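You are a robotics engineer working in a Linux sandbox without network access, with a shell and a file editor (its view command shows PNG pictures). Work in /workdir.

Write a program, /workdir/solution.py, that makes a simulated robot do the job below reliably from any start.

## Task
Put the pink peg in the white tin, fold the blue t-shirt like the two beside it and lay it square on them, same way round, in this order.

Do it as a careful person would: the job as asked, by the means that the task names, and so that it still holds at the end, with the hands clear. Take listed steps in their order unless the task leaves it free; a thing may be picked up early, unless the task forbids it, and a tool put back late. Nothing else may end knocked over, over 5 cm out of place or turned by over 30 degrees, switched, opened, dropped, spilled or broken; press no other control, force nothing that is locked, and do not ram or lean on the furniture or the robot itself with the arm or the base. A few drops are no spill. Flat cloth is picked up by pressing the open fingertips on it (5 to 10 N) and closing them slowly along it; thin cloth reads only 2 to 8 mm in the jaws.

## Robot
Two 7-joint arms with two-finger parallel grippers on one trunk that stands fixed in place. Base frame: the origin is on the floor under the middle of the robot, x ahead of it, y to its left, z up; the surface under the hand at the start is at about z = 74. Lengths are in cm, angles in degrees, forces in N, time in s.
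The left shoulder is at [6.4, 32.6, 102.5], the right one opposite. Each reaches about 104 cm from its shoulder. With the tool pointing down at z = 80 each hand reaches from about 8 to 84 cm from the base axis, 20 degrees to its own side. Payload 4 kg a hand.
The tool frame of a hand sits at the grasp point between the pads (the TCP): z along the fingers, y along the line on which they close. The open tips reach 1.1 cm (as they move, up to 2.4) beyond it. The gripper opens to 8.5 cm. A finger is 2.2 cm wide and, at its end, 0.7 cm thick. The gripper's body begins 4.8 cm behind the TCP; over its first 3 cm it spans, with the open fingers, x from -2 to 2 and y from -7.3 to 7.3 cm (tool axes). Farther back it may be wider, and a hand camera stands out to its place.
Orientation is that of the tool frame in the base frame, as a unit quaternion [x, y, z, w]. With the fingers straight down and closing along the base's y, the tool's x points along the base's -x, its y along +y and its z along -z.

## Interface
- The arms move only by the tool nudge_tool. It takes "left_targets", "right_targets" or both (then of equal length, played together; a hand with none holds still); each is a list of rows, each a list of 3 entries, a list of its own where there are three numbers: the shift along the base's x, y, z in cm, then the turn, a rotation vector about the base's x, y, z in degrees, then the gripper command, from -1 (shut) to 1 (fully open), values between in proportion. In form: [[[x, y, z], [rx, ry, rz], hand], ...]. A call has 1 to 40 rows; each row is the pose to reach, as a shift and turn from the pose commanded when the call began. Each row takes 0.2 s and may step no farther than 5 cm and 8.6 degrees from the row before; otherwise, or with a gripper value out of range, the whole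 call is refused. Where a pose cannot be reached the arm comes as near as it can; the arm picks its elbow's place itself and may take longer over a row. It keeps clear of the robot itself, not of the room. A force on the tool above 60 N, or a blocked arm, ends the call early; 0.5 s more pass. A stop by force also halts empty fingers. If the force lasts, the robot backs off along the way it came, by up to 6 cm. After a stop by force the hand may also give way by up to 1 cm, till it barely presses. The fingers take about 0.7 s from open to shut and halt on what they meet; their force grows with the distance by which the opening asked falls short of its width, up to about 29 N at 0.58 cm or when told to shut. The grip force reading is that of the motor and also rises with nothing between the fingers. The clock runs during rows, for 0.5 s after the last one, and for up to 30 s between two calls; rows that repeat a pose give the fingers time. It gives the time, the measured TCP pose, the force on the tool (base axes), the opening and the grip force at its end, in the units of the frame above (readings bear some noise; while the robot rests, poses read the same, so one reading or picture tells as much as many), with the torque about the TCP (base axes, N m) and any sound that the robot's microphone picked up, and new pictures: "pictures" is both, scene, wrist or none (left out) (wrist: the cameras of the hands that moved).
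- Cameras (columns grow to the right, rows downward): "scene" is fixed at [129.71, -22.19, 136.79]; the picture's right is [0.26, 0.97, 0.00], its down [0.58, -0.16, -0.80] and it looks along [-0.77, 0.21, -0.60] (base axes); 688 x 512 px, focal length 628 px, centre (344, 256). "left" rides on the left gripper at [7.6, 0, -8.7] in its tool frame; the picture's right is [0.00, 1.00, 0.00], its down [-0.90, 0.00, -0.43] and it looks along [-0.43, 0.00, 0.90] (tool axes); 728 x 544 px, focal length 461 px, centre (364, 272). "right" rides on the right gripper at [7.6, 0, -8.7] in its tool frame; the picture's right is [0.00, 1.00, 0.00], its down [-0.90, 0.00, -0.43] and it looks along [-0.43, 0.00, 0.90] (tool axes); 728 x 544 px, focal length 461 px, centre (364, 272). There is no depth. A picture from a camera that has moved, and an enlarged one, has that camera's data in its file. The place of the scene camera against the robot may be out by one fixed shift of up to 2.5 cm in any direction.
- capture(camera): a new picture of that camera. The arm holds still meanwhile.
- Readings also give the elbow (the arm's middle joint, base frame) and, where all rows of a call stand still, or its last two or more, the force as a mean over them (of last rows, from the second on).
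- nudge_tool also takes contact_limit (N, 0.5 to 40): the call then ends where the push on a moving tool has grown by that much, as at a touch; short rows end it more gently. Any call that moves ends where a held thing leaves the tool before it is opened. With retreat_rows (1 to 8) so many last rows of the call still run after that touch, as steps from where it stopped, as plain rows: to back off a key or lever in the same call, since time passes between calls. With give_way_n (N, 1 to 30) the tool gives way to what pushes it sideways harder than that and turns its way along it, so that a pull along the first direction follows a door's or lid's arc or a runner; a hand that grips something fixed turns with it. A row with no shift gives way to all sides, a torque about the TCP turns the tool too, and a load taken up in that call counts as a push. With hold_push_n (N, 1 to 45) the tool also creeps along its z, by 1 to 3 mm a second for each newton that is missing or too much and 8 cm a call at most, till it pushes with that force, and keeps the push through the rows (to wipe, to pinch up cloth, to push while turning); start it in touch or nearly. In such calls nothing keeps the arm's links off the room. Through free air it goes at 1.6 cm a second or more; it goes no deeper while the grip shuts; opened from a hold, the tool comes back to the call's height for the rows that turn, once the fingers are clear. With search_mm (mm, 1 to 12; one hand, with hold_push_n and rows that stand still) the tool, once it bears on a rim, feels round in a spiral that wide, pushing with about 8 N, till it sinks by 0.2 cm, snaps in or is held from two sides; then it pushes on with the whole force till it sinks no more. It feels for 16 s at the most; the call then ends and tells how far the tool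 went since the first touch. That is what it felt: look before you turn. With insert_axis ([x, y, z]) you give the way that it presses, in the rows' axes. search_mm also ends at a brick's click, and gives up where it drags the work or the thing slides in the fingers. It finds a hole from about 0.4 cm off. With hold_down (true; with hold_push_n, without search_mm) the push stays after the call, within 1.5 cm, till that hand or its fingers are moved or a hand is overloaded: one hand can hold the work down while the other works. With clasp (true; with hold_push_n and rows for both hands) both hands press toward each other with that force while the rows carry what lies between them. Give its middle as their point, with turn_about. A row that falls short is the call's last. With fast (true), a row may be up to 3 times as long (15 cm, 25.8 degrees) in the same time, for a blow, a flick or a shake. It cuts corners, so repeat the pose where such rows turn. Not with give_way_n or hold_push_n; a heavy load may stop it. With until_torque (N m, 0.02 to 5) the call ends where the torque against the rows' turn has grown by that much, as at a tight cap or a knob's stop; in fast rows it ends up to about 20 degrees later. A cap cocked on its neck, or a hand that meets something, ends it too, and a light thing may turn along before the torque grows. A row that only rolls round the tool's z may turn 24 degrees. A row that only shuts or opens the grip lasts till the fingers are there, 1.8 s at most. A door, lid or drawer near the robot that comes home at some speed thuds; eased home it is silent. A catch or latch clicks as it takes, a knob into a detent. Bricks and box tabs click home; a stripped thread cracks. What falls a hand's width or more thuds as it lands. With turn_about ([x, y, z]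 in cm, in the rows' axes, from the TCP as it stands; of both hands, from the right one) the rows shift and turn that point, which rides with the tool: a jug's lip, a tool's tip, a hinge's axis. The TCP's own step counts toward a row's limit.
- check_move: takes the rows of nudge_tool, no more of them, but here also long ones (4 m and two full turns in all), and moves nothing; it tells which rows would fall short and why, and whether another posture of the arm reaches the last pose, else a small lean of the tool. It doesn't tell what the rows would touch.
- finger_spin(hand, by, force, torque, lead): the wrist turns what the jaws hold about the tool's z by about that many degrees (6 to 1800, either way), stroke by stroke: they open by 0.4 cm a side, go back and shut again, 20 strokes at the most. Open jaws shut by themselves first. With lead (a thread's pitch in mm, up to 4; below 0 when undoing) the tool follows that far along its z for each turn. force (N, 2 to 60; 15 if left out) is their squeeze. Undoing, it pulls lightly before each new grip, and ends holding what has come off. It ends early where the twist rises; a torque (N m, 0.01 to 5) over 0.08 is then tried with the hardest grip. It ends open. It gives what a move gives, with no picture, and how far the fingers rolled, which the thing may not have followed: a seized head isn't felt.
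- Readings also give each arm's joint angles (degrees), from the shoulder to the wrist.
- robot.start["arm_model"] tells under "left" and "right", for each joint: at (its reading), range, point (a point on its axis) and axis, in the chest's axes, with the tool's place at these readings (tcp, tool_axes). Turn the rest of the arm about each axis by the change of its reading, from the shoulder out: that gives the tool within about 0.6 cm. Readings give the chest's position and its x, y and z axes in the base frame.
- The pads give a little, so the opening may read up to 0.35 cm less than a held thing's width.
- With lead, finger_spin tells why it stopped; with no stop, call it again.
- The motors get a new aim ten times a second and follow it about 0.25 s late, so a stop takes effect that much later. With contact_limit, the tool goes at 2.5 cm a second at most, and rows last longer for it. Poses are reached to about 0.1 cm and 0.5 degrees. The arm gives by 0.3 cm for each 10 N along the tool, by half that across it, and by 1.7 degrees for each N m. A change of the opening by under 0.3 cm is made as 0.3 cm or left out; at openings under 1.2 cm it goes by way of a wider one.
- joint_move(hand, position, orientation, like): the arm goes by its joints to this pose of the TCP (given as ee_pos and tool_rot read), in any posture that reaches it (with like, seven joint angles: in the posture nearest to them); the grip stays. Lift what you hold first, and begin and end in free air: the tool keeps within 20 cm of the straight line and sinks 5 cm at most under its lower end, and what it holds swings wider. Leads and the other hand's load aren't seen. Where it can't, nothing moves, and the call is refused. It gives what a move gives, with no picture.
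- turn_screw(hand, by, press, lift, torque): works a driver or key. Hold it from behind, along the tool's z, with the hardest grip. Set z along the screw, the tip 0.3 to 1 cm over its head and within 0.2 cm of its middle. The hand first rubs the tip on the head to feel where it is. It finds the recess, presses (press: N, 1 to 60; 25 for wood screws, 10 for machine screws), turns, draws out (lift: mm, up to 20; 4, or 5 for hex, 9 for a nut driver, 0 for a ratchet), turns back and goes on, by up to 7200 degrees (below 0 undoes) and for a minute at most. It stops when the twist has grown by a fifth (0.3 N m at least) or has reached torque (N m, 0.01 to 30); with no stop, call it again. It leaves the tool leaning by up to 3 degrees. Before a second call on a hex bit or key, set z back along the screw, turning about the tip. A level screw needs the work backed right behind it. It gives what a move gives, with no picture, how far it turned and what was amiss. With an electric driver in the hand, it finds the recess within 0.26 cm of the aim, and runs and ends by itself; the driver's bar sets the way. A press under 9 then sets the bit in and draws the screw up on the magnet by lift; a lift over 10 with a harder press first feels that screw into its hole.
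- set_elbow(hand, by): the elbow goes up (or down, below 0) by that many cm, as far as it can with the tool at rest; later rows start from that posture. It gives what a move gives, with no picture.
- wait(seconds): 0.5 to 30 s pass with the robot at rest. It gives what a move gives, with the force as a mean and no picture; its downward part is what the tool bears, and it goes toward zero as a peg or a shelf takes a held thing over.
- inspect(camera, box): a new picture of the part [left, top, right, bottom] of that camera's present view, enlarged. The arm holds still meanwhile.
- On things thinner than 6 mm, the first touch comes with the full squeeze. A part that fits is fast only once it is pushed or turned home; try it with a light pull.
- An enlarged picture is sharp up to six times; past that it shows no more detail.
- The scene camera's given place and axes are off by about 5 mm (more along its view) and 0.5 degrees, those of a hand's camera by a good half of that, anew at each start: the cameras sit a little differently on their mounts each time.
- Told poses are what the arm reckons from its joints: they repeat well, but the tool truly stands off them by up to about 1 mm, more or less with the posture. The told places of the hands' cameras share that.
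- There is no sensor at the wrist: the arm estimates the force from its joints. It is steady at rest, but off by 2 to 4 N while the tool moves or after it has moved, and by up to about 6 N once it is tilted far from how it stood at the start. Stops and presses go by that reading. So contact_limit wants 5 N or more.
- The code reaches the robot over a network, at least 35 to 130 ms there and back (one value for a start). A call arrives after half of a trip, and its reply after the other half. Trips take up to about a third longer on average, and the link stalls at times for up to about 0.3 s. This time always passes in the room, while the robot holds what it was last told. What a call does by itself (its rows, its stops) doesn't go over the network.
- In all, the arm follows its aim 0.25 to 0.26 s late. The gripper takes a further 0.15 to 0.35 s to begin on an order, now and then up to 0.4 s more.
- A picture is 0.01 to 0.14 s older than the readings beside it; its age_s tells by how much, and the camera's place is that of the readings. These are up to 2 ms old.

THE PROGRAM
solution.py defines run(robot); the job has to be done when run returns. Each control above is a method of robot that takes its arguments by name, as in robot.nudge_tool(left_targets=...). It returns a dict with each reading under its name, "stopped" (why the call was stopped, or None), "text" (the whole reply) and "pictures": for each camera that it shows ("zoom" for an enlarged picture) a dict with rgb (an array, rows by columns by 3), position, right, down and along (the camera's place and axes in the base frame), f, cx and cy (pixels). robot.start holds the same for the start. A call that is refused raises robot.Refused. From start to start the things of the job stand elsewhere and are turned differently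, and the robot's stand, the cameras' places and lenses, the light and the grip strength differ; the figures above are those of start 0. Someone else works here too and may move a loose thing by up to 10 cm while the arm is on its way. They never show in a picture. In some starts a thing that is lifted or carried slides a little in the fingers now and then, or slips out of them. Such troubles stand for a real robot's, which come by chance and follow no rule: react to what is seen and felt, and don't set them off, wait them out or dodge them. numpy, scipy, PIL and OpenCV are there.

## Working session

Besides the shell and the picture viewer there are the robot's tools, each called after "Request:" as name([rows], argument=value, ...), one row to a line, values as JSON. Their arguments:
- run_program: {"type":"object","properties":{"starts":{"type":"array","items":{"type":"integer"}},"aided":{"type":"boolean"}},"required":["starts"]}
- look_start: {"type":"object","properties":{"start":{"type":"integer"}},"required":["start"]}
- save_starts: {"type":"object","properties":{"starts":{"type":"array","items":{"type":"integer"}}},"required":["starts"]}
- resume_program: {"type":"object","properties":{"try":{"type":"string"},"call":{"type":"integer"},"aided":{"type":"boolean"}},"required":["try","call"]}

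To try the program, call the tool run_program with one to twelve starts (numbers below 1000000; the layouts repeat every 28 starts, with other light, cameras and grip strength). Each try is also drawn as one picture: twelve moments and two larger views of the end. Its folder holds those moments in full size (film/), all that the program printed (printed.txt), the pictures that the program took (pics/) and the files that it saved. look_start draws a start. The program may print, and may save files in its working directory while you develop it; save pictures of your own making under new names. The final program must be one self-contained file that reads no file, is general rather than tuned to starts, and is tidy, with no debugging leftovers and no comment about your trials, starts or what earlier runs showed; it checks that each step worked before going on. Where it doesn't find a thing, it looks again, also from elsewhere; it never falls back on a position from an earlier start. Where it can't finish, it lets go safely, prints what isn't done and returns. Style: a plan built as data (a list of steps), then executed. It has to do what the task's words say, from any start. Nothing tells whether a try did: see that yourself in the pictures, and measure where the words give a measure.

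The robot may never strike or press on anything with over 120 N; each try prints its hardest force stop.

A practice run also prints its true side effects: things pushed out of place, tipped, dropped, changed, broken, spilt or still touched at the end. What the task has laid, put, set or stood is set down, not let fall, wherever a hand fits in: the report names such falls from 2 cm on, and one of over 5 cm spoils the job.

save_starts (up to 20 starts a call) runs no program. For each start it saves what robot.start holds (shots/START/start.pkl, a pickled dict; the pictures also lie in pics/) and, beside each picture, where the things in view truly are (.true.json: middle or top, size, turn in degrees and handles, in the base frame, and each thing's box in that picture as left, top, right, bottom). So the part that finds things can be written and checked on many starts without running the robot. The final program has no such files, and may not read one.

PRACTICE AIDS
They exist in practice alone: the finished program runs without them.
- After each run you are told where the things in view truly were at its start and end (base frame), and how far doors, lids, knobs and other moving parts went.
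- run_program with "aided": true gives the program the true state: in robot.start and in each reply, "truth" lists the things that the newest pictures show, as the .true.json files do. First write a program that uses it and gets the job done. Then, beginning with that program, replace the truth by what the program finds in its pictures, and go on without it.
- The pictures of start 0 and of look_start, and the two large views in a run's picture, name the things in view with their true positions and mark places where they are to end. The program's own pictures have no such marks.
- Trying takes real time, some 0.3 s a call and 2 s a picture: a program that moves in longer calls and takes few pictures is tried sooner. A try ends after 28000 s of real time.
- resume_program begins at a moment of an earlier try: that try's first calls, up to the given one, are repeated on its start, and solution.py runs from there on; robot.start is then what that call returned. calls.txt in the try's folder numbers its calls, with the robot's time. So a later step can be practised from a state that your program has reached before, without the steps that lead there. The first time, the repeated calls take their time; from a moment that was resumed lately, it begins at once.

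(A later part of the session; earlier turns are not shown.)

View /workdir/view/out.png

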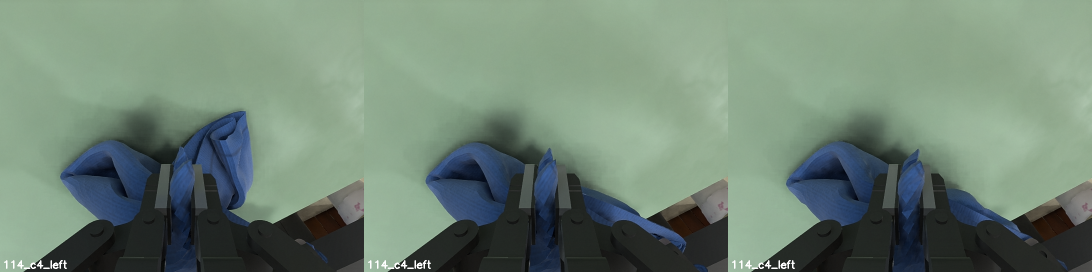

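```bash
cd /workdir && wc -l src/*.py && cat src/p1_base.py
```

```text
  503 src/p1_base.py
  148 src/p2_peg.py
  347 src/p3_cloth.py
   42 src/p4_plan.py
 1040 total
"""Puts the pink peg in the white tin, folds the blue t-shirt and lays it on the pile.

Lengths are in cm and angles in degrees, in the robot's base frame. A heading is an
angle about the vertical, from x toward y. A lean is a horizontal vector: its length
is the tool's tilt, its direction the way the fingers point.
"""
from collections import namedtuple

import cv2
import numpy as np
from scipy.spatial.transform import Rotation

HANDS = ('left', 'right')
SIDE = {'left': 1, 'right': -1}
SHOULDER = {'left': np.array([6.4, 32.6, 102.5]), 'right': np.array([6.4, -32.6, 102.5])}
UPPER_ARM, FOREARM = 42.1, 31.4
WRIST_TO_TIP = 33.25
TCP_TO_TIP = 2.3
TIP_TO_CAMERA = np.array([7.6, 0.0, -11.0])
CAMERA_PITCH = 25.5
OPEN = 8.5
UPRIGHT = np.zeros(2)
HOME_POSTURE = [-38, 20, -52, 86, 20, 70, -20]

TABLE = 74.0
TABLE_TINT = (-0.19, -0.14)
OVERHEAD = 56.0
TABLE_VIEWS = [(52, 28), (46, -6), (62, -28), (64, 8), (42, 38), (42, -32), (66, 38)]
RIGHT_HAND_LIMIT = 10.0
CARRY_HEIGHT = 8.0
PEG_LENGTH, PEG_HEIGHT = 7.4, 1.5
TIN_SIZE, TIN_HEIGHT, TIN_FLOOR = (13.0, 9.0), 3.0, 0.4
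PILE_HEIGHT = 4.2

SHIRT_LENGTH, FOLDED_WIDTH = 43.3, 18.1
HEM_TO_CUFF, CUFF_TO_COLLAR, SLEEVE_REACH = 30.6, 11.2, 8.7
FOLD_TO_HEM, FOLD_TO_SLEEVE = 25.0, 34.5
HEM_INSET, CORNER_INSET = 1.3, 1.6
LAY_HEADING = 100.0
HALF_FOLD_ARC, HALF_FOLD_SHORT = 0.33, 0.2
DRAWN_IN = 1.5
TOUCH_DOWN = 12.0
SLIDE_LAG = 1.25
CLOTH_PUSH = 7
TOLERANCE = 2.5


class Setback(Exception):
    """A step did not work out."""


# ---------------------------------------------------------------- geometry

Pose = namedtuple('Pose', 'tip heading lean opening', defaults=(UPRIGHT, None))
Box = namedtuple('Box', 'centre heading length width')
Corner = namedtuple('Corner', 'point before after')
Grip = namedtuple('Grip', 'xy heading lean opening', defaults=(UPRIGHT, 3.5))


def unit(heading):
    return np.array([np.cos(np.radians(heading)), np.sin(np.radians(heading))])


def heading_of(vector):
    return float(np.degrees(np.arctan2(vector[1], vector[0])))


def wrap(angle, period=360.0, about=0.0):
    """The equivalent of an angle that lies nearest to `about`."""
    return (angle - about + period / 2) % period - period / 2 + about


def distance(a, b):
    return float(np.linalg.norm(np.asarray(a) - b))


def blend(start, end, share):
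    return start + share * (end - start)


def arc(count):
    """Points along a half circle: the share of the way across, and of the height."""
    angles = np.linspace(0, np.pi, count + 1)[1:]
    return list(zip((1 - np.cos(angles)) / 2, np.sin(angles)))


def above(xy, height):
    return np.array([xy[0], xy[1], TABLE + height])


def attitude(heading, lean):
    """The tool's rotation: fingers down, the camera toward `heading`, the jaws closing across it."""
    tilt = Rotation.from_rotvec([lean[1], -lean[0], 0.0], degrees=True)
    return tilt * Rotation.from_euler('xz', [180.0, heading], degrees=True)


def reach(hand, tip, heading, lean=UPRIGHT, opening=None, level=False):
    """The pose at `tip` with the least extra lean that the arm needs to get there.

    With `level`, a lean that keeps both fingertips at one height is preferred.
    """
    steps = np.arange(-70.0, 70.1, 1.0)
    ahead, across = (grid.ravel() for grid in np.meshgrid(steps, steps))
    leans = lean + np.outer(ahead, unit(heading)) + np.outer(across, unit(heading + 90))
    tilt = np.radians(np.linalg.norm(leans, axis=1))
    fingers = np.c_[np.radians(leans) * np.sinc(tilt / np.pi)[:, None], -np.cos(tilt)]
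    wrist = tip - WRIST_TO_TIP * fingers - SHOULDER[hand]
    span = np.linalg.norm(wrist, axis=1)
    droop = np.arccos(np.clip((span ** 2 + FOREARM ** 2 - UPPER_ARM ** 2) / (2 * span * FOREARM), -1, 1))
    slope = np.arcsin(wrist[:, 2] / span) - droop
    outward = wrist[:, :2] / np.linalg.norm(wrist[:, :2], axis=1)[:, None]
    forearm = np.c_[outward * np.cos(slope)[:, None], np.sin(slope)]
    bend = np.degrees(np.arccos(np.clip((forearm * fingers).sum(axis=1), -1, 1)))
    inward_bend = np.degrees(slope - np.arctan2(fingers[:, 2], (fingers[:, :2] * outward).sum(axis=1)))
    excess = (np.maximum(span - (71.0 if level else 70.0), 0) + np.maximum(27.0 - span, 0)
              + np.maximum(bend - 108.0, 0) / 4 + np.maximum(13.0 - wrap(inward_bend), 0) / 4)
    cost = np.hypot(ahead, across * (3.0 if level else 1.0)) + 100 * excess
    return Pose(np.asarray(tip, float), heading, leans[np.argmin(cost)], opening)


def upright_margin(hand, xy):
    """How far within the reach of an upright tool a point on the table lies."""
    return 70.0 - distance(above(xy, WRIST_TO_TIP), SHOULDER[hand])


class Frame:
    """Axes on the table: u runs along `heading`, v to the right of it."""

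    def __init__(self, origin, heading):
        self.origin, self.heading = np.asarray(origin, float), heading
        self.axes = np.array([unit(heading), unit(heading - 90)])

    def xy(self, u, v):
        return self.origin + np.array([u, v]) @ self.axes

    def uv(self, points):
        return ((np.asarray(points) - self.origin) @ self.axes.T).T

    def along(self, line):
        """The frame whose u runs along a line, given by its slope and offset in this one."""
        return Frame(self.xy(0, line[1]), self.heading - np.degrees(np.arctan(line[0])))


def bounding_box(points):
    """The smallest rectangle round the points, its heading along its longer side."""
    centre, (a, b), angle = cv2.minAreaRect(np.asarray(points, np.float32))
    return Box(np.array(centre), wrap(angle + (0 if a >= b else 90), 180), max(a, b), min(a, b))


def frame_of(box):
    return Frame(box.centre, box.heading)


def outline_of(box):
    corners = ((1, 1), (1, -1), (-1, -1), (-1, 1))
    return np.array([frame_of(box).xy(u * box.length / 2, v * box.width / 2) for u, v in corners])


def fit_line(u, v):
    """Slope and offset of the line that most of the points follow."""
    if len(u) < 10:
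        raise Setback('an edge of the t-shirt is not where it should be')
    keep = np.ones(len(u), bool)
    for _ in range(4):
        line = np.polyfit(u[keep], v[keep], 1)
        error = np.abs(v - np.polyval(line, u))
        keep = error <= max(0.2, 2 * np.median(error))
    return line


# ---------------------------------------------------------------- pictures

class View:
    """A picture from a hand camera, sorted by colour."""

    def __init__(self, picture, offset, opening):
        self.axes = np.array([picture['right'], picture['down'], picture['along']], float)
        self.position = picture['position'] + offset @ self.axes[:2]
        self.focal, self.middle = picture['f'], np.array([picture['cx'], picture['cy']])
        self.seen = self._clear_of_fingers(picture['rgb'].shape[:2], opening)

        tone = np.log(cv2.GaussianBlur(picture['rgb'].astype(np.float32), (0, 0), 0.9) + 4)
        red, blue = tone[..., 0] - tone[..., 1], tone[..., 2] - tone[..., 1]
        plain = (np.abs(red) < 0.4) & (np.abs(blue) < 0.35)
        greenish = self.seen & plain & (red < -0.05) & (red + blue < -0.15)
        if greenish.mean() > 0.03:
            red = red - np.median(red[greenish]) + TABLE_TINT[0]
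            blue = blue - np.median(blue[greenish]) + TABLE_TINT[1]
        green = red + blue < sum(TABLE_TINT) + 0.15
        self.colours = {
            'blue': (blue - red > 0.4) & (blue > 0.16) & (red < 0),
            'pink': (red > 0.22) & (blue > 0.04),
            'red': (red > 0.4) & (blue < 0.04) & (blue > -0.4),
            'table': plain & green & (red < -0.03),
            'white': plain & ~green,
        }

    @staticmethod
    def _clear_of_fingers(shape, opening):
        rows, columns = np.indices(shape)
        aside, below = np.abs(columns - shape[1] / 2), rows - shape[0] / 2 - 32 - 0.36 * opening ** 2
        inner = 20.0 * opening - 24 + 0.5 * np.maximum(below - 85, 0)
        outer = 20.0 * opening + 50 + 0.9 * below + 1.5 * np.maximum(below - 110, 0)
        return ~((below > 0) & (aside > inner) & (aside < outer))

    def on_plane(self, pixels, height):
        rays = np.c_[(pixels - self.middle) / self.focal, np.ones(len(pixels))] @ self.axes
        return self.position[:2] + rays[:, :2] * ((TABLE + height - self.position[2]) / rays[:, 2:])

    def shows(self, colour, points, height=0.0):
        """For each point, whether the picture shows that colour there."""
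        local = (np.c_[points, np.full(len(points), TABLE + height)] - self.position) @ self.axes.T
        column, row = np.rint(self.middle + self.focal * local[:, :2] / local[:, 2:]).astype(int).T
        inside = (row >= 0) & (row < self.seen.shape[0]) & (column >= 0) & (column < self.seen.shape[1])
        return inside & (self.colours[colour] & self.seen)[row * inside, column * inside]

    def middle_of(self, colour):
        """The middle of all that shows in a colour, whole or not; None if there is little of it."""
        mask = cv2.erode((self.colours[colour] & self.seen).astype(np.uint8), np.ones((5, 5)))
        return self.on_plane(np.c_[columns, rows], 1.0).mean(axis=0) if len(rows) > 60 else None

    def patches(self, colour, height, speck=3, join=3):
        """Outlines (anticlockwise) of the patches of a colour that are wholly in view, largest first."""
        mask = (self.colours[colour] & self.seen).astype(np.uint8)
        mask = cv2.morphologyEx(mask, cv2.MORPH_OPEN, np.ones((speck, speck)))
        mask = cv2.morphologyEx(mask, cv2.MORPH_CLOSE, np.ones((join, join)))
        inner = cv2.erode(self.seen.astype(np.uint8), np.ones((3, 3)), borderValue=0)
        contours = cv2.findContours(mask, cv2.RETR_EXTERNAL, cv2.CHAIN_APPROX_NONE)[0]
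        whole = [c[:, 0] for c in contours if len(c) > 20 and inner[c[:, 0, 1], c[:, 0, 0]].mean() > 0.98]
        return sorted((self.on_plane(c, height) for c in whole), key=area, reverse=True)


def area(outline):
    return cv2.contourArea(outline.astype(np.float32))


def centroid(outline):
    moments = cv2.moments(outline.astype(np.float32))
    return np.array([moments['m10'], moments['m01']]) / moments['m00']


def find_peg(view):
    for outline in view.patches('pink', 0.8 * PEG_HEIGHT, join=7):
        box = bounding_box(outline)
        if 3.0 < box.length < 1.4 * PEG_LENGTH and 0.8 < box.width < 4.0 and area(outline) > 3:
            return box
    return None


def peg_centroid(view):
    peg = find_peg(view)
    outlines = view.patches('pink', 0.8 * PEG_HEIGHT, join=7)
    return peg and min((centroid(cv2.convexHull(outline.astype(np.float32))) for outline in outlines),
                       key=lambda middle: distance(middle, peg.centre))


def find_tin(view):
    for outline in view.patches('white', TIN_HEIGHT, speck=9, join=5):
        box = bounding_box(outline)
        if (np.abs(np.subtract(box[2:], TIN_SIZE)) < 1.8).all() and area(outline) > 0.7 * box.length * box.width:
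            return box
    return None


def find_pile(view):
    """The top shirt of the pile, its heading toward the collar: the print lies nearer the fold."""
    for outline in view.patches('red', PILE_HEIGHT - 0.4):
        box = bounding_box(outline)
        if 17 < box.length < 30 and 14 < box.width < 24 and area(outline) > 0.8 * box.length * box.width:
            frame = frame_of(box)
            spots = np.array([frame.xy(u, v) for u in np.arange(-9, 9.1, 0.5) for v in np.arange(-3, 3.1, 0.5)])
            printed = spots[~view.shows('red', spots, PILE_HEIGHT)]
            backward = len(printed) > 0 and frame.uv(printed)[0].mean() > 0
            return box._replace(heading=wrap(box.heading + 180 * backward))
    return None


def find_shirt(view):
    """The outline of the blue t-shirt."""
    outlines = view.patches('blue', 0.4, join=5)
    return outlines[0] if outlines and area(outlines[0]) > 150 else None


def corners_of(outline):
    """The corners of an outline and the turn at each of them, positive where it bulges."""
    corners = cv2.approxPolyDP(outline.astype(np.float32), 0.6, True)[:, 0].astype(float)
    edges = np.roll(corners, -1, axis=0) - corners
    headings = np.array([heading_of(edge) for edge in edges])
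    return corners, wrap(headings - np.roll(headings, 1))


def sharp_corner(outline, corner):
    """Where the straight edges on both sides of a corner meet, and their headings away from it."""
    outline = np.roll(outline, -np.argmin(np.linalg.norm(outline - corner, axis=1)), axis=0)
    edges = []
    for points in (outline[::-1], outline):
        away = np.linalg.norm(points - corner, axis=1)
        points = points[np.argmax(away > 1.2):max(np.argmax(away > 5.0), 3)]
        middle = points.mean(axis=0)
        direction = np.linalg.svd(points - middle)[2][0]
        edges.append((middle, direction * np.sign(direction @ (middle - corner))))
    (a, before), (b, after) = edges
    point = a + before * np.linalg.lstsq(np.c_[before, -after], b - a, rcond=None)[0][0]
    return Corner(point if distance(point, corner) < 1.2 else corner, heading_of(before), heading_of(after))


def free_side(outline):
    """The hem corner and the sleeve tip of a side of the shirt that lies free, or None.

    Going anticlockwise, such a side shows the hem corner, the side seam, the hollow of the
    armpit, and the two corners of the cuff, of which the second is the sleeve tip.
    """
    corners, turns = corners_of(outline)
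    count, found = len(corners), []
    sharp = [i for i in range(count) if turns[i] > 42]
    for n, first in enumerate(sharp):
        hem, tip = sharp[n - 1], sharp[(n + 1) % len(sharp)]
        between = [(hem + k) % count for k in range(1, (first - hem) % count)]
        if not between:
            continue
        cuff = distance(corners[first], corners[tip])
        seam = max(distance(corners[hem], corners[i]) for i in between)
        if 4 < cuff < 13 and 12 < seam < 30 and turns[between].sum() < -35:
            found.append((abs(cuff - 10) + abs(turns[hem] - 90) / 10 - seam / 5, hem, tip))
    if not found:
        return None
    _, hem, tip = min(found)
    return sharp_corner(outline, corners[hem]), sharp_corner(outline, corners[tip])


def still_there(view, colour, outline, height, xy):
    """Whether a close look shows a thing round the point `xy` as its outline has it."""
    steps = np.arange(-7, 7.1, 0.5)
    spots = xy + np.array([(a, b) for a in steps for b in steps])
    depth = np.array([cv2.pointPolygonTest(outline.astype(np.float32), tuple(spot), True) for spot in spots])
    bare = view.shows('table', spots[depth > 1.2], height).sum()
    covered = view.shows(colour, spots[depth < -3.0], height).sum() if colour else 0
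    return bare + covered < 20


def find_table_edge(view):
    """The x of the table's near edge."""
    xs = np.arange(15.0, 60.0, 0.5)
    edges = []
    for y in view.position[1] + np.arange(-14.0, 14.1, 2.0):
        green = view.shows('table', np.c_[xs, np.full(len(xs), y)])
        runs = np.convolve(green, np.ones(4), 'valid') == 4
        if runs.any():
            edges.append(xs[np.argmax(runs)])
    return float(np.percentile(edges, 25)) if len(edges) > 4 else None


def find_free_spot(view):
    """The most open place on the table that lies well within the reach of both hands."""
    xs, ys = np.arange(20, 80, 0.5), np.arange(-40, 40, 0.5)
    spots = np.stack(np.meshgrid(xs, ys, indexing='ij'), axis=-1).reshape(-1, 2)
    free = (view.shows('table', spots) | view.shows('pink', spots)).reshape(len(xs), len(ys))
    free = cv2.medianBlur(np.pad(free, 1).astype(np.uint8), 3)
    room = 0.5 * cv2.distanceTransform(free, cv2.DIST_L2, 5)[1:-1, 1:-1].ravel()
    usable = [i for i in np.flatnonzero((room > 4.5) & (spots[:, 1] < RIGHT_HAND_LIMIT - 2))
              if min(upright_margin(hand, spots[i]) for hand in HANDS) > 0.5]
    if not usable:
        return None
    return spots[max(usable, key=lambda i: min(room[i], 7.5) - 0.03 * abs(spots[i, 1] + 4))]


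# ---------------------------------------------------------------- arms

class Arms:
    """Moves the fingertips of both hands and takes their pictures."""

    def __init__(self, robot):
        self.robot, self.reading = robot, robot.start
        self.opening = {hand: min(self.width(hand), OPEN) for hand in HANDS}
        self.heading = dict.fromkeys(HANDS, 0.0)
        self.camera_offset = {}
        self.trail = []

    def width(self, hand):
        return self.reading[f'{hand}_gripper_width']

    def holds(self, hand):
        return self.opening[hand] == 0 and self.width(hand) > 0.08

    def pose(self, hand):
        rotation = Rotation.from_quat(self.reading[f'{hand}_tool_rot'])
        fingers = rotation.apply([0, 0, 1])
        lean = np.degrees(np.arccos(min(-fingers[2], 1.0))) * unit(heading_of(fingers))
        heading = -heading_of((attitude(0, lean).inv() * rotation).apply([1, 0, 0]))
        return Pose(self.reading[f'{hand}_ee_pos'] + TCP_TO_TIP * fingers,
                    wrap(heading, about=self.heading[hand]), lean, self.opening[hand])

    def shifted(self, hand, shift):
        now = self.pose(hand)
        return reach(hand, now.tip + shift, now.heading, now.lean, level=True)

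    def move(self, waypoints, step=4.5, rest=0, may_stop=False, **options):
        """Goes through the waypoints, each a pose by hand, both hands in step.

        Returns whether the move was stopped early, which is a setback unless `may_stop`.
        """
        hands = list(waypoints[0])
        rows = [{hand: self.pose(hand) for hand in hands}]
        for waypoint in waypoints:
            rows += self._rows_between(rows[-1], waypoint, step)
        rows += rows[-1:] * rest
        for first in range(0, len(rows) - 1, 40):
            batch = rows[first + 1:first + 41]
            targets = {f'{hand}_targets': [self._row(rows[first][hand], row[hand]) for row in batch]
                       for hand in hands}
            self.reading = self.robot.nudge_tool(**targets, **options)
            stopped = self.reading['stopped']
            if stopped:
                gaps = [sum(distance(row[hand].tip, self.pose(hand).tip) for hand in hands) for row in batch]
                batch = batch[:np.argmin(gaps) + 1]
            self.trail += [{**{hand: self.pose(hand) for hand in HANDS}, **row} for row in batch]
            for hand, pose in batch[-1].items():
                self.opening[hand], self.heading[hand] = pose.opening, pose.heading
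            if stopped and not may_stop:
                raise Setback(stopped)
            if stopped:
                return True
        return False

    @staticmethod
    def _rows_between(source, goal, step):
        ends = {hand: (a, goal[hand] if goal[hand].opening is not None else goal[hand]._replace(opening=a.opening))
                for hand, a in source.items()}
        count = max(max(distance(a.tip, b.tip) / step, np.hypot(b.heading - a.heading, distance(a.lean, b.lean)) / 7.0)
                    for a, b in ends.values())
        return [{hand: Pose(*(blend(p, q, share) for p, q in zip(a, b))) for hand, (a, b) in ends.items()}
                for share in np.linspace(0, 1, int(count) + 2)[1:]]

    @staticmethod
    def _row(source, goal):
        before, after = attitude(source.heading, source.lean), attitude(goal.heading, goal.lean)
        shift = goal.tip - source.tip - after.apply([0, 0, TCP_TO_TIP]) + before.apply([0, 0, TCP_TO_TIP])
        turn = (after * before.inv()).as_rotvec(degrees=True)
        return [shift.tolist(), turn.tolist(), float(np.clip(2 * goal.opening / OPEN - 1, -1, 1))]

    def grip(self, hands, opening, **options):
        self.move([{hand: self.pose(hand)._replace(opening=opening) for hand in hands}], **options)
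        self.trail = self.trail[-1:]

    def rise(self, hands, by, **options):
        self.move([{hand: self.shifted(hand, (0, 0, by)) for hand in hands}], **options)

    def press(self, hands):
        self.move([{hand: self.pose(hand) for hand in hands}], rest=2, hold_push_n=CLOTH_PUSH)

    def lower_to_touch(self, hand, goal):
        """Goes down to the goal and tells whether something was met on the way."""
        return self.move([{hand: goal}], step=1.0, may_stop=True, contact_limit=6)

    def let_go(self):
        """Takes what is held back the way it came, releases it there and lifts the hands clear."""
        if self.trail and any(self.holds(hand) for hand in HANDS):
            self.move(self.trail[::-1], may_stop=True, contact_limit=20)
        self.move([{hand: self.pose(hand)._replace(opening=min(self.width(hand) + 3, OPEN)) for hand in HANDS}],
                  may_stop=True)
        low = [hand for hand in HANDS if self.pose(hand).tip[2] < TABLE + 15]
        if low:
            self.rise(low, 12, may_stop=True)

    def go_home(self, hand):
        """Swings the arm round, by its joints, to work with the camera on the far side."""
        self.reading = self.robot.joint_move(hand=hand, position=[52, 30 * SIDE[hand], 112],
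                                             orientation=attitude(0, (20, 0)).as_quat().tolist(), like=HOME_POSTURE)
        self.heading[hand] = 0.0

    def travel(self, goals, **options):
        """Takes hands through free air to their goals; a hand without one stands aside."""
        aside = {hand: Pose(above((48, 34 * SIDE[hand]), 26), 0.0, 15 * unit(0)) for hand in HANDS}
        self.move([{**aside, **goals}], **options)

    def approach(self, goals):
        """Takes hands to their goals by way of the home posture, since a shoulder may turn over while looking."""
        for hand in goals:
            self.go_home(hand)
        self.travel(goals, rest=1)

    def picture(self, hand):
        picture = self.robot.capture(camera=hand)['pictures'][hand]
        return View(picture, self.camera_offset.get(hand, np.zeros(2)), self.width(hand))

    def look(self, hand, xy, heading=0.0, height=OVERHEAD, opening=OPEN):
        """Looks straight down on a point of the table."""
        lean = CAMERA_PITCH * unit(heading)
        tip = above(xy, height) - attitude(heading, lean).apply(TIP_TO_CAMERA)
        self.travel({hand: Pose(tip, heading, lean, opening)}, rest=2)
        return self.picture(hand)

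    def calibrate(self, hand, finder, xy):
        """Measures a camera's offset: a thing seems to shift when the hand turns above it."""
        views = [self.look(hand, xy, heading) for heading in (40 * SIDE[hand], -50 * SIDE[hand])]
        first, second = (finder(view) for view in views)
        if first is not None and second is not None:
            change = (views[0].axes - views[1].axes)[:2, :2].T
            offset = np.linalg.solve(change, second - first)
            if np.linalg.norm(offset) < 1.6:
                self.camera_offset[hand] = offset
```

```bash
cd /workdir && cat src/p2_peg.py
```

```text
# ---------------------------------------------------------------- finding things

class Job:
    """The arms, and what has been found out about the things on the table."""

    def __init__(self, robot):
        self.arms = Arms(robot)
        self.view = self.table_edge = self.peg = self.tin = self.pile = None
        self.shirt = self.frame = self.hem_width = self.hem_to_fold = None
        self.misses = []

    def look_at(self, xy):
        """Looks down on a point with the hand of that side."""
        self.view = self.arms.look('left' if xy[1] > 2 else 'right', within_sight(xy))
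        return self.view

    def locate(self, name, finder, near, colour=None):
        """Finds a thing: where it is expected, where some of its colour shows, then all over the table."""
        for xy in [near] + sorted(TABLE_VIEWS, key=lambda xy: distance(xy, near)):
            found = finder(self.look_at(xy))
            glimpse = None if found is not None or colour is None else self.view.middle_of(colour)
            if glimpse is not None:
                found = finder(self.look_at(glimpse - (9, 0)))
            if found is not None:
                return found
        raise Setback(f'{name} was not found')

    def locate_peg(self, near=(52, 28)):
        self.peg = self.locate('the pink peg', find_peg, near, 'pink')

    def locate_tin(self, near=(60, -28)):
        self.tin = self.locate('the white tin', find_tin, near)

    def locate_pile(self, near=(48, -28)):
        self.pile = self.locate('the pile', find_pile, near, 'red')

    def locate_shirt(self, near=(50, 10)):
        self.shirt = self.locate('the blue t-shirt', find_shirt, near, 'blue')


def within_sight(xy):
    return np.clip(xy, (41, -42), (68, 44))


def survey(job):
    for hand in HANDS:
        job.arms.go_home(hand)
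    job.locate_tin()
    job.table_edge = job.locate("the table's edge", find_table_edge, (46, -6))
    job.locate_peg()


# ---------------------------------------------------------------- the peg

def peg_within_reach(job):
    return job.peg.centre[1] < RIGHT_HAND_LIMIT and upright_margin('right', job.peg.centre) > -8


def peg_passed(job):
    job.locate_peg(job.peg.centre)
    return peg_within_reach(job)


def peg_in_tin(job):
    job.locate_peg(job.peg.centre)
    job.tin = find_tin(job.view) or job.tin
    u, v = frame_of(job.tin).uv(job.peg.centre)
    return abs(u) < job.tin.length / 2 - 1.5 and abs(v) < job.tin.width / 2 - 1.2


def pick_peg(job, hand):
    """Takes the peg by its sides and returns the fingertips' height above its underside."""
    arms = job.arms
    if hand not in arms.camera_offset:
        arms.calibrate(hand, peg_centroid, within_sight(job.peg.centre))
    heading = wrap(job.peg.heading, 180, heading_of(job.peg.centre - SHOULDER[hand][:2]) / 2)
    arms.approach({hand: reach(hand, above(job.peg.centre, 10), heading, opening=OPEN, level=True)})
    view = arms.picture(hand)
    peg = find_peg(view)
    if peg is None or distance(peg.centre, job.peg.centre) > 2.5 or abs(wrap(peg.heading - heading, 180)) > 15:
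        raise Setback('the peg is not where it was seen')
    frame = Frame(peg.centre, wrap(peg.heading, 180, heading))

    def cloth_share(along):
        jaws = [frame.xy(along + u, v) for u in np.linspace(-1.4, 1.4, 8) for v in (-2.8, -2.2, -1.6, 1.6, 2.2, 2.8)]
        return view.shows('blue', np.array(jaws), 0.4).mean()

    slack = max(peg.length / 2 - 1.2, 0)
    along = min(np.linspace(-slack, slack, 11), key=lambda a: cloth_share(a) + 0.02 * abs(a))
    clearance = 0.9 if cloth_share(along) > 0.2 else 0.35

    def pose(height):
        return reach(hand, above(frame.xy(along, 0), height), frame.heading, opening=4.4, level=True)

    arms.move([{hand: pose(6)}], rest=1)
    if arms.lower_to_touch(hand, pose(clearance)):
        arms.rise([hand], clearance + 0.2)
    arms.grip([hand], 0)
    if not 0.7 < arms.width(hand) < 3.0:
        raise Setback('the fingers did not close on the peg')
    arms.rise([hand], CARRY_HEIGHT, step=3)
    return clearance


def hold_peg_over(job, hand, xy, heading):
    job.arms.move([{hand: reach(hand, above(xy, CARRY_HEIGHT), heading, level=True)}], rest=1)
    if not job.arms.holds(hand):
        raise Setback('the peg slipped out of the fingers')


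def set_peg_down(job, hand, height):
    arms = job.arms
    xy = arms.pose(hand).tip[:2]
    arms.rise([hand], height + 3.5 - CARRY_HEIGHT, rest=1)
    arms.lower_to_touch(hand, arms.shifted(hand, (0, 0, TABLE + height - arms.pose(hand).tip[2])))
    if arms.pose(hand).tip[2] > TABLE + height + 1.8:
        raise Setback('something is in the way of the peg')
    arms.grip([hand], arms.width(hand) + 1.5)
    arms.rise([hand], 10)
    job.peg = job.peg._replace(centre=xy)


def pass_peg(job):
    """The left hand sets the peg down where the right hand, on the tin's side, can take it."""
    if peg_within_reach(job):
        return
    spot = job.locate('a free place on the table', find_free_spot, (46, -6))
    height = pick_peg(job, 'left')
    hold_peg_over(job, 'left', spot, -15)
    set_peg_down(job, 'left', height)


def put_peg_in_tin(job):
    if not peg_within_reach(job):
        return pass_peg(job)
    arms = job.arms
    height = pick_peg(job, 'right')
    for camera_height in (26, 40, OVERHEAD):
        tin = find_tin(arms.look('right', job.tin.centre - (6, 0), height=camera_height, opening=0))
        if tin is None:
            continue
        job.tin = tin
        hold_peg_over(job, 'right', tin.centre, wrap(tin.heading, 180, 75))
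        if still_there(arms.picture('right'), None, outline_of(tin), TIN_HEIGHT, tin.centre):
            return set_peg_down(job, 'right', height + TIN_FLOOR)
    raise Setback('the white tin is not where it was seen')
```

```bash
cd /workdir && cat src/p3_cloth.py
```

```text
# ---------------------------------------------------------------- handling cloth

def pinch(job, grips, least=0.12, thickness=0.3):
    """Presses the open fingertips on the cloth, closes them along it and returns where they hold it.

    A hand that has missed before takes a wider bite, farther from the edge.
    """
    arms, points, poses = job.arms, {}, {}
    for hand, grip in grips.items():
        deeper = 0.5 * job.misses.count(hand)
        points[hand] = grip.xy + deeper * unit(heading_of(centroid(job.shirt) - grip.xy))
        poses[hand] = reach(hand, above(points[hand], thickness), grip.heading, grip.lean,
                            min(grip.opening + 2 * deeper, OPEN), level=True)

    def raised(height):
        lifted = {}
        for hand, pose in poses.items():
            slant = 1.1 * np.radians(pose.lean)
            lifted[hand] = pose._replace(tip=pose.tip + np.r_[slant, height + np.linalg.norm(slant)])
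        return lifted

    arms.approach(raised(9))
    if not all(still_there(arms.picture(hand), 'blue', job.shirt, 0.4, points[hand]) for hand in HANDS):
        raise Setback('the t-shirt is not where it was seen')
    arms.move([raised(3), raised(0.3)])
    arms.press(HANDS)
    arms.grip(HANDS, 0, hold_push_n=CLOTH_PUSH)
    empty = [hand for hand in HANDS if arms.width(hand) < least]
    if empty:
        job.misses += empty
        raise Setback('a pinch took too little cloth')
    return points


def carry(job, waypoints, **options):
    job.arms.move(waypoints, **options)
    if not all(job.arms.holds(hand) for hand in HANDS):
        raise Setback('the t-shirt slipped out of the fingers')


def release(job, opening, stroke):
    """Opens both hands, strokes the pinched edge out flat, and lifts them clear."""
    arms = job.arms
    arms.grip(HANDS, opening)
    arms.move([{hand: arms.shifted(hand, stroke + (0, 0, height)) for hand in HANDS} for height in (0, 2.5)], step=1.5)
    arms.rise(HANDS, 7)


def inside_hem(hem):
    return hem.point + HEM_INSET * (unit(hem.before) + unit(hem.after))


def inside_cuff(sleeve):
    return sleeve.point + 1.8 * unit(sleeve.after) + 1.2 * unit(sleeve.before)


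def shows_print(job):
    (x0, y0), (x1, y1) = job.shirt.min(axis=0), job.shirt.max(axis=0)
    inside = [(x, y) for x in np.arange(x0, x1) for y in np.arange(y0, y1)
              if cv2.pointPolygonTest(job.shirt.astype(np.float32), (x, y), True) > 1.5]
    return job.view.shows('white', np.array(inside), 1.0).sum() > 15


def long_edges(job):
    """The lines of the shirt's near and far edge in the job's frame."""
    u, v = job.frame.uv(job.shirt)
    body, middle = (u > u.min() + 6) & (u < u.max() - 5), (v.min() + v.max()) / 2
    return [fit_line(u[body & side], v[body & side]) for side in (v < middle, v > middle)]


def frame_on_fold(job):
    """Sets the frame along the first fold, and returns the hem corner and sleeve tip across from it."""
    job.frame = job.frame.along(long_edges(job)[0])
    u, v = job.frame.uv(job.shirt)
    return [sharp_corner(job.shirt, job.shirt[np.argmax(v + slant * u)]) for slant in (-1.0, 0.15)]


def frame_on_middle(job):
    """Sets the frame along the middle of the folded shirt, and returns its width at both ends."""
    near, far = long_edges(job)
    u, _ = job.frame.uv(job.shirt)
    job.frame = job.frame.along((near + far) / 2)
    return np.polyval(far - near, [u.min() + 6, u.max() - 6])


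# ---------------------------------------------------------------- folding

def spread_and_fold_first_side(job):
    """Hangs the shirt out by one side, lays it face down toward the robot and folds that side in."""
    arms, job.frame = job.arms, None
    job.locate_pile()
    job.locate_shirt()
    side = free_side(job.shirt)
    if side is None:
        raise Setback('no side of the t-shirt lies free')
    hem, sleeve = side
    corner, cuff = inside_hem(hem), inside_cuff(sleeve)
    heading = heading_of(cuff - SHOULDER['left'][:2]) - 10
    ducking = np.clip(2.2 * (corner[0] - 40), 0, 28) * (hem.after < 45)
    pinch(job, {'left': Grip(cuff, heading, 10 * unit(heading)),
                'right': Grip(corner, hem.after, ducking * unit(hem.after + 15))})

    pile_side = outline_of(job.pile)[:, 1].max()
    middle = np.array([max(51.0, job.table_edge + 15.5), max(8.0, pile_side + 10.5 + SHIRT_LENGTH / 2)])
    frame = Frame(middle - SHIRT_LENGTH / 2 * unit(LAY_HEADING), LAY_HEADING)
    forward = unit(LAY_HEADING - 90)
    far, near, sleeve_near = 31.0, -13.0, -21.3
    hem_landing, sleeve_landing = -3.7, 1.5
    hanging_heading = {'left': 25.0, 'right': 45.0}
    final_heading = {'left': wrap(heading + LAY_HEADING + 61 - sleeve.after), 'right': LAY_HEADING}

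    def hands(hem_v, hem_height, sleeve_v, sleeve_height, lean=0.0, turned=0.0, slack=0.0):
        tips = {'right': above(frame.xy(HEM_INSET + slack, hem_v), hem_height),
                'left': above(frame.xy(HEM_INSET + HEM_TO_CUFF - slack, sleeve_v), sleeve_height)}
        return {hand: reach(hand, tips[hand], blend(hanging_heading[hand], final_heading[hand], turned), lean * forward)
                for hand in HANDS}

    def hanging(v, height, lean, slack=0.0):
        return hands(v, height, v, height + SLEEVE_REACH, lean, slack=slack)

    halfway = (cuff + frame.xy(HEM_INSET + HEM_TO_CUFF, far - 4)) / 2
    swung = unit((heading_of(cuff - corner) + LAY_HEADING) / 2)
    carry(job, [{'left': arms.shifted('left', (-1, 2, 10)), 'right': arms.shifted('right', (0, 0, 6))}])
    carry(job, [{'left': reach('left', above(halfway, 28), 0, 30 * unit(0)),
                 'right': reach('right', above(halfway - 30 * swung, 22), 15, max(ducking, 15) * unit(15))},
                hanging(far - 3, 42.5, 42, 0.3), hanging(far, 42, 45, 0.3)], rest=3)
    carry(job, [hanging(far, 37.5, 45, 0.3), hanging(far - 9, 30, 40, 0.2), hanging(near + 4, 5, 8),
                hands(near, 1.5, sleeve_near, 3)], step=3.5)
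    carry(job, [hands(blend(near, hem_landing, share), 1.2 + 3.8 * rise,
                      blend(sleeve_near, sleeve_landing, share), 1.3 + 11 * rise, turned=share)
                for share, rise in arc(6)], step=3.5)
    release(job, 3.0, np.r_[4.5 * forward, 0])
    job.frame = frame


def first_side_folded(job):
    """Whether the shirt lies face down, with a straight fold and the other side spread out."""
    if job.frame is None:
        return False
    job.locate_shirt(job.frame.xy(SHIRT_LENGTH / 2, -7))
    hem, sleeve = (job.frame.uv(corner.point) for corner in frame_on_fold(job))
    u, v = job.frame.uv(job.shirt)
    return (not shows_print(job) and abs(np.ptp(u) - SHIRT_LENGTH) < 4 and v.min() > -3
            and abs(hem[1] - FOLD_TO_HEM) < 4 and abs(sleeve[1] - FOLD_TO_SLEEVE) < 5)


def fold_second_side(job):
    """Takes the far hem corner and cuff and turns them in, pulling the sleeve straight on the way."""
    hem, sleeve = frame_on_fold(job)
    frame = job.frame
    if frame.uv(hem.point)[1] < FOLDED_WIDTH + 2 or frame.uv(sleeve.point)[1] < FOLDED_WIDTH + 10:
        raise Setback('the second side of the t-shirt does not lie flat')
    headings = {'left': frame.heading - 175, 'right': frame.heading}
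    held = pinch(job, {'left': Grip(inside_cuff(sleeve), headings['left']),
                       'right': Grip(inside_hem(hem), headings['right'])})
    start = {hand: frame.uv(held[hand]) for hand in HANDS}
    collar = frame.uv(job.shirt)[0].max()
    spread = {'left': np.array([collar - CUFF_TO_COLLAR, start['right'][1] + SLEEVE_REACH]), 'right': start['right']}
    landing, short = {'left': 1.9, 'right': 1.3}, {'left': 2.4, 'right': 0.3}

    def pose(hand, share, rise):
        u, v = blend(start[hand], spread[hand], min(1.0, 2.7 * share))
        radius = spread[hand][1] - DRAWN_IN - FOLDED_WIDTH
        xy = frame.xy(u, blend(v, FOLDED_WIDTH - radius + short[hand], share))
        return reach(hand, above(xy, blend(0.5, landing[hand], share) + 0.8 * radius * rise), headings[hand])

    job.arms.rise(HANDS, 1.0)
    carry(job, [{hand: pose(hand, share, rise) for hand in HANDS} for share, rise in arc(7)], step=3.5)
    release(job, 3.0, np.r_[4.5 * unit(frame.heading + 90), 0])


def second_side_folded(job):
    first_fold = job.frame
    job.locate_shirt(first_fold.xy(SHIRT_LENGTH / 2, 3))
    widths = frame_on_middle(job)
    _, v = job.frame.uv(job.shirt)
    if np.abs(widths - FOLDED_WIDTH).max() < 4.5 and np.abs(v).max() < FOLDED_WIDTH / 2 + 4.5:
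        return True
    job.frame = first_fold
    return False


def fold_in_half(job):
    """Takes the shoulders and brings the collar end down onto the hem."""
    job.hem_width, width = frame_on_middle(job)
    u, v = job.frame.uv(job.shirt)
    hem = np.median(u[(u < u.min() + 10) & (np.abs(v) < 7)]) + DRAWN_IN
    frame = job.frame = Frame(job.frame.xy(hem, 0), job.frame.heading)
    u = u - hem
    across = {hand: SIDE[hand] * (width / 2 - CORNER_INSET) for hand in HANDS}
    shoulder = {hand: u[np.abs(v - across[hand]) < 0.5].max(initial=0) for hand in HANDS}
    if min(shoulder.values()) < SHIRT_LENGTH - 8:
        raise Setback('the shoulders of the t-shirt do not lie flat')
    headings = {'left': frame.heading - 90, 'right': frame.heading + 90}
    first_lean = {'left': -10 * unit(frame.heading), 'right': 25 * unit(frame.heading - 100)}
    last_lean = {'left': UPRIGHT, 'right': 14 * unit(frame.heading - 45)}
    held = pinch(job, {hand: Grip(frame.xy(shoulder[hand] - CORNER_INSET, across[hand]), headings[hand],
                                  first_lean[hand], 4.0) for hand in HANDS})

    def pose(hand, share, rise):
        first, aside = frame.uv(held[hand])
        last = u.max() - first + HALF_FOLD_SHORT
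        height = blend(0.5, 2.8, share) + HALF_FOLD_ARC * (first - last) * rise
        return reach(hand, above(frame.xy(blend(first, last, share), aside), height),
                     headings[hand], blend(first_lean[hand], last_lean[hand], share))

    job.arms.rise(HANDS, 1.0)
    carry(job, [{hand: pose(hand, share, rise) for hand in HANDS} for share, rise in arc(9)], step=3.5)
    release(job, 3.0, np.r_[-3.5 * unit(frame.heading), 1.0])


def folded_in_half(job):
    job.locate_shirt(job.frame.xy(SHIRT_LENGTH / 4, -6))
    frame_on_middle(job)
    u, _ = job.frame.uv(job.shirt)
    job.hem_to_fold = u.max()
    return np.ptp(u) < SHIRT_LENGTH / 2 + 7 and shows_print(job)


# ---------------------------------------------------------------- the pile

def corner_grips(job, frame, width):
    """Bites across the two open corners, wide enough to take in the hem under the shoulders."""
    u, v = frame.uv(job.shirt)
    ends = {hand: u[np.abs(SIDE[hand] * v - (width / 2 - CORNER_INSET)) < 0.4].min(initial=3) for hand in HANDS}
    inner = max(0.3, 2 * u.max() - SHIRT_LENGTH + 2.4, *ends.values())
    spread = np.clip(width - job.hem_width, 0, 2)
    depth = CORNER_INSET + (inner + np.mean(list(ends.values())) + spread) / 2
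    grips = {}
    for hand, turn, tilt in (('left', -135, 10), ('right', -45, 16)):
        inset, heading = np.clip(depth - ends[hand], CORNER_INSET, 2.5), frame.heading + turn
        grips[hand] = Grip(frame.xy(depth, SIDE[hand] * (width / 2 - inset)), heading, tilt * unit(heading), 3.2 * inset)
    return grips


def lay_on_pile(job):
    """Takes all layers at the two open corners, lets the fold hang, and lays it down fold first."""
    arms = job.arms
    width = frame_on_middle(job)[0]
    frame = Frame(job.frame.xy(job.frame.uv(job.shirt)[0].max() - job.hem_to_fold, 0), job.frame.heading)
    u, v = frame.uv(job.shirt)
    if np.ptp(u) > SHIRT_LENGTH / 2 + 7 or np.abs(v).max() > FOLDED_WIDTH / 2 + 4.5:
        raise Setback('the folded t-shirt does not lie flat on the table')
    job.locate_pile(job.pile.centre - (3, 0))
    grips = corner_grips(job, frame, width)
    held = {hand: frame.uv(xy) for hand, xy in pinch(job, grips, least=0.5, thickness=0.6).items()}
    hang = u.max() - np.mean([held[hand][0] for hand in HANDS])
    source = Frame(frame.xy(u.max(), 0), frame.heading - 180)
    pile = frame_of(job.pile)
    target = Frame(pile.xy(-TOUCH_DOWN, 0.3), pile.heading)

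    def hands(place, ahead, height):
        leans = {'left': 15 * unit(place.heading - 90), 'right': 16 * unit(place.heading + 110)}
        return {hand: reach(hand, above(place.xy(ahead, 0.3 * SIDE[hand] - held[hand][1]), height),
                            min(grips[hand].heading + place.heading - source.heading, 143), leans[hand])
                for hand in HANDS}

    def laying(place, base, end):
        return [hands(place, 0, base + hang - 0.5), hands(place, 6, base + hang - 4),
                hands(place, (end + 3) / 2, base + hang / 2), hands(place, end - 3, base + 4.3)]

    lifting = laying(source, 0, hang)[::-1]
    carry(job, lifting[:2], step=3, rest=1)
    uncovered = np.array([frame.xy(a, b) for a in np.arange(1.0, 6.1) for b in np.arange(-7.0, 7.1)])
    if arms.picture('left').shows('blue', uncovered).mean() > 0.08:
        job.misses += HANDS
        raise Setback('a corner of the hem stayed on the table')
    halfway = Frame((source.origin + target.origin) / 2, (source.heading + target.heading) / 2)
    carry(job, lifting[2:] + [hands(source, 0, 25), hands(halfway, 0, 30), hands(target, 0, 29)], step=3, rest=2)
    if not still_there(arms.picture('left'), 'red', outline_of(job.pile), PILE_HEIGHT - 0.4, job.pile.centre):
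        raise Setback('the pile is not where it was seen')
    end = TOUCH_DOWN + hang - np.ptp(u) / 2 - 0.5
    carry(job, laying(target, PILE_HEIGHT, end) + [hands(target, end, PILE_HEIGHT + 1.3)], step=2.5)
    release(job, 4.5, np.array([0, 0, 0.5]))
    pat(job, [(along, aside) for along in (-8, -4, 0, 4, 7.5) for aside in (-4.3, 4.3)])


def over_pile(job, place, height, opening):
    tip = above(frame_of(job.pile).xy(*place), PILE_HEIGHT + height)
    return {'right': reach('right', tip, job.pile.heading, opening=opening, level=True)}


def pat(job, places):
    """Presses the shirt flat on the pile with the fingertips, one place after the other."""
    job.arms.travel(over_pile(job, places[0], 10, 4.0))
    job.arms.move([over_pile(job, place, height, 4.0) for place in places for height in (5.5, 2.2, 1.2, 1.2, 5.5)], step=3)
    job.arms.rise(['right'], 5)


def slide(job, place, shift):
    """Presses on the shirt at a place on the pile and slides it there; the cloth lags behind the fingers."""
    arms = job.arms
    stroke = (np.linalg.norm(shift) + SLIDE_LAG) * unit(heading_of(shift @ frame_of(job.pile).axes))
    arms.travel(over_pile(job, place, 10, OPEN))
    arms.move([over_pile(job, place, 0.5, OPEN)], step=2)
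    arms.press(['right'])
    arms.move([{'right': arms.shifted('right', np.r_[stroke, 0])}], step=0.5, rest=1, hold_push_n=CLOTH_PUSH)
    arms.rise(['right'], 8)


def shirt_on_pile(job):
    """Looks for the shirt on the pile, and keeps its outline if it is there."""
    outlines = job.look_at(job.pile.centre).patches('blue', PILE_HEIGHT + 1.0, join=5)
    found = bool(outlines) and area(outlines[0]) > 150 and distance(centroid(outlines[0]), job.pile.centre) < 10
    if found:
        job.shirt = outlines[0]
    return found


def lies_on_pile(job):
    if shirt_on_pile(job):
        return True
    job.locate_shirt(job.frame.xy(SHIRT_LENGTH / 4, -6))
    return False


def worst_misfit(job):
    """The place and shift that would best centre the shirt: lengthwise, or crosswise at one of its ends."""
    u, v = frame_of(job.pile).uv(job.shirt)
    along = (u.min() + u.max()) / 2
    misfits = [((along, 0), np.array([-along, 0]))]
    for end in (along - 6, along + 5):
        across = v[np.abs(u - end) < 2]
        if len(across):
            aside = (across.min() + across.max()) / 2
            misfits.append(((end, aside), np.array([0, -aside])))
    return max(misfits, key=lambda misfit: np.linalg.norm(misfit[1]))


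def edge_error(job):
    """The largest distance between an edge of the shirt and the same edge of the pile."""
    u, v = frame_of(job.pile).uv(job.shirt)
    edges = np.array([-u.min(), u.max(), -v.min(), v.max()])
    return np.abs(edges - np.repeat([job.pile.length, job.pile.width], 2) / 2).max()


def square_up(job):
    """Slides the shirt into place, but only if it is well off, since sliding also shifts its layers."""
    place, shift = worst_misfit(job)
    if edge_error(job) > TOLERANCE - 0.4 and np.linalg.norm(shift) > 0.7:
        slide(job, place, shift)


def lies_square(job):
    return shirt_on_pile(job) and edge_error(job) < TOLERANCE
```

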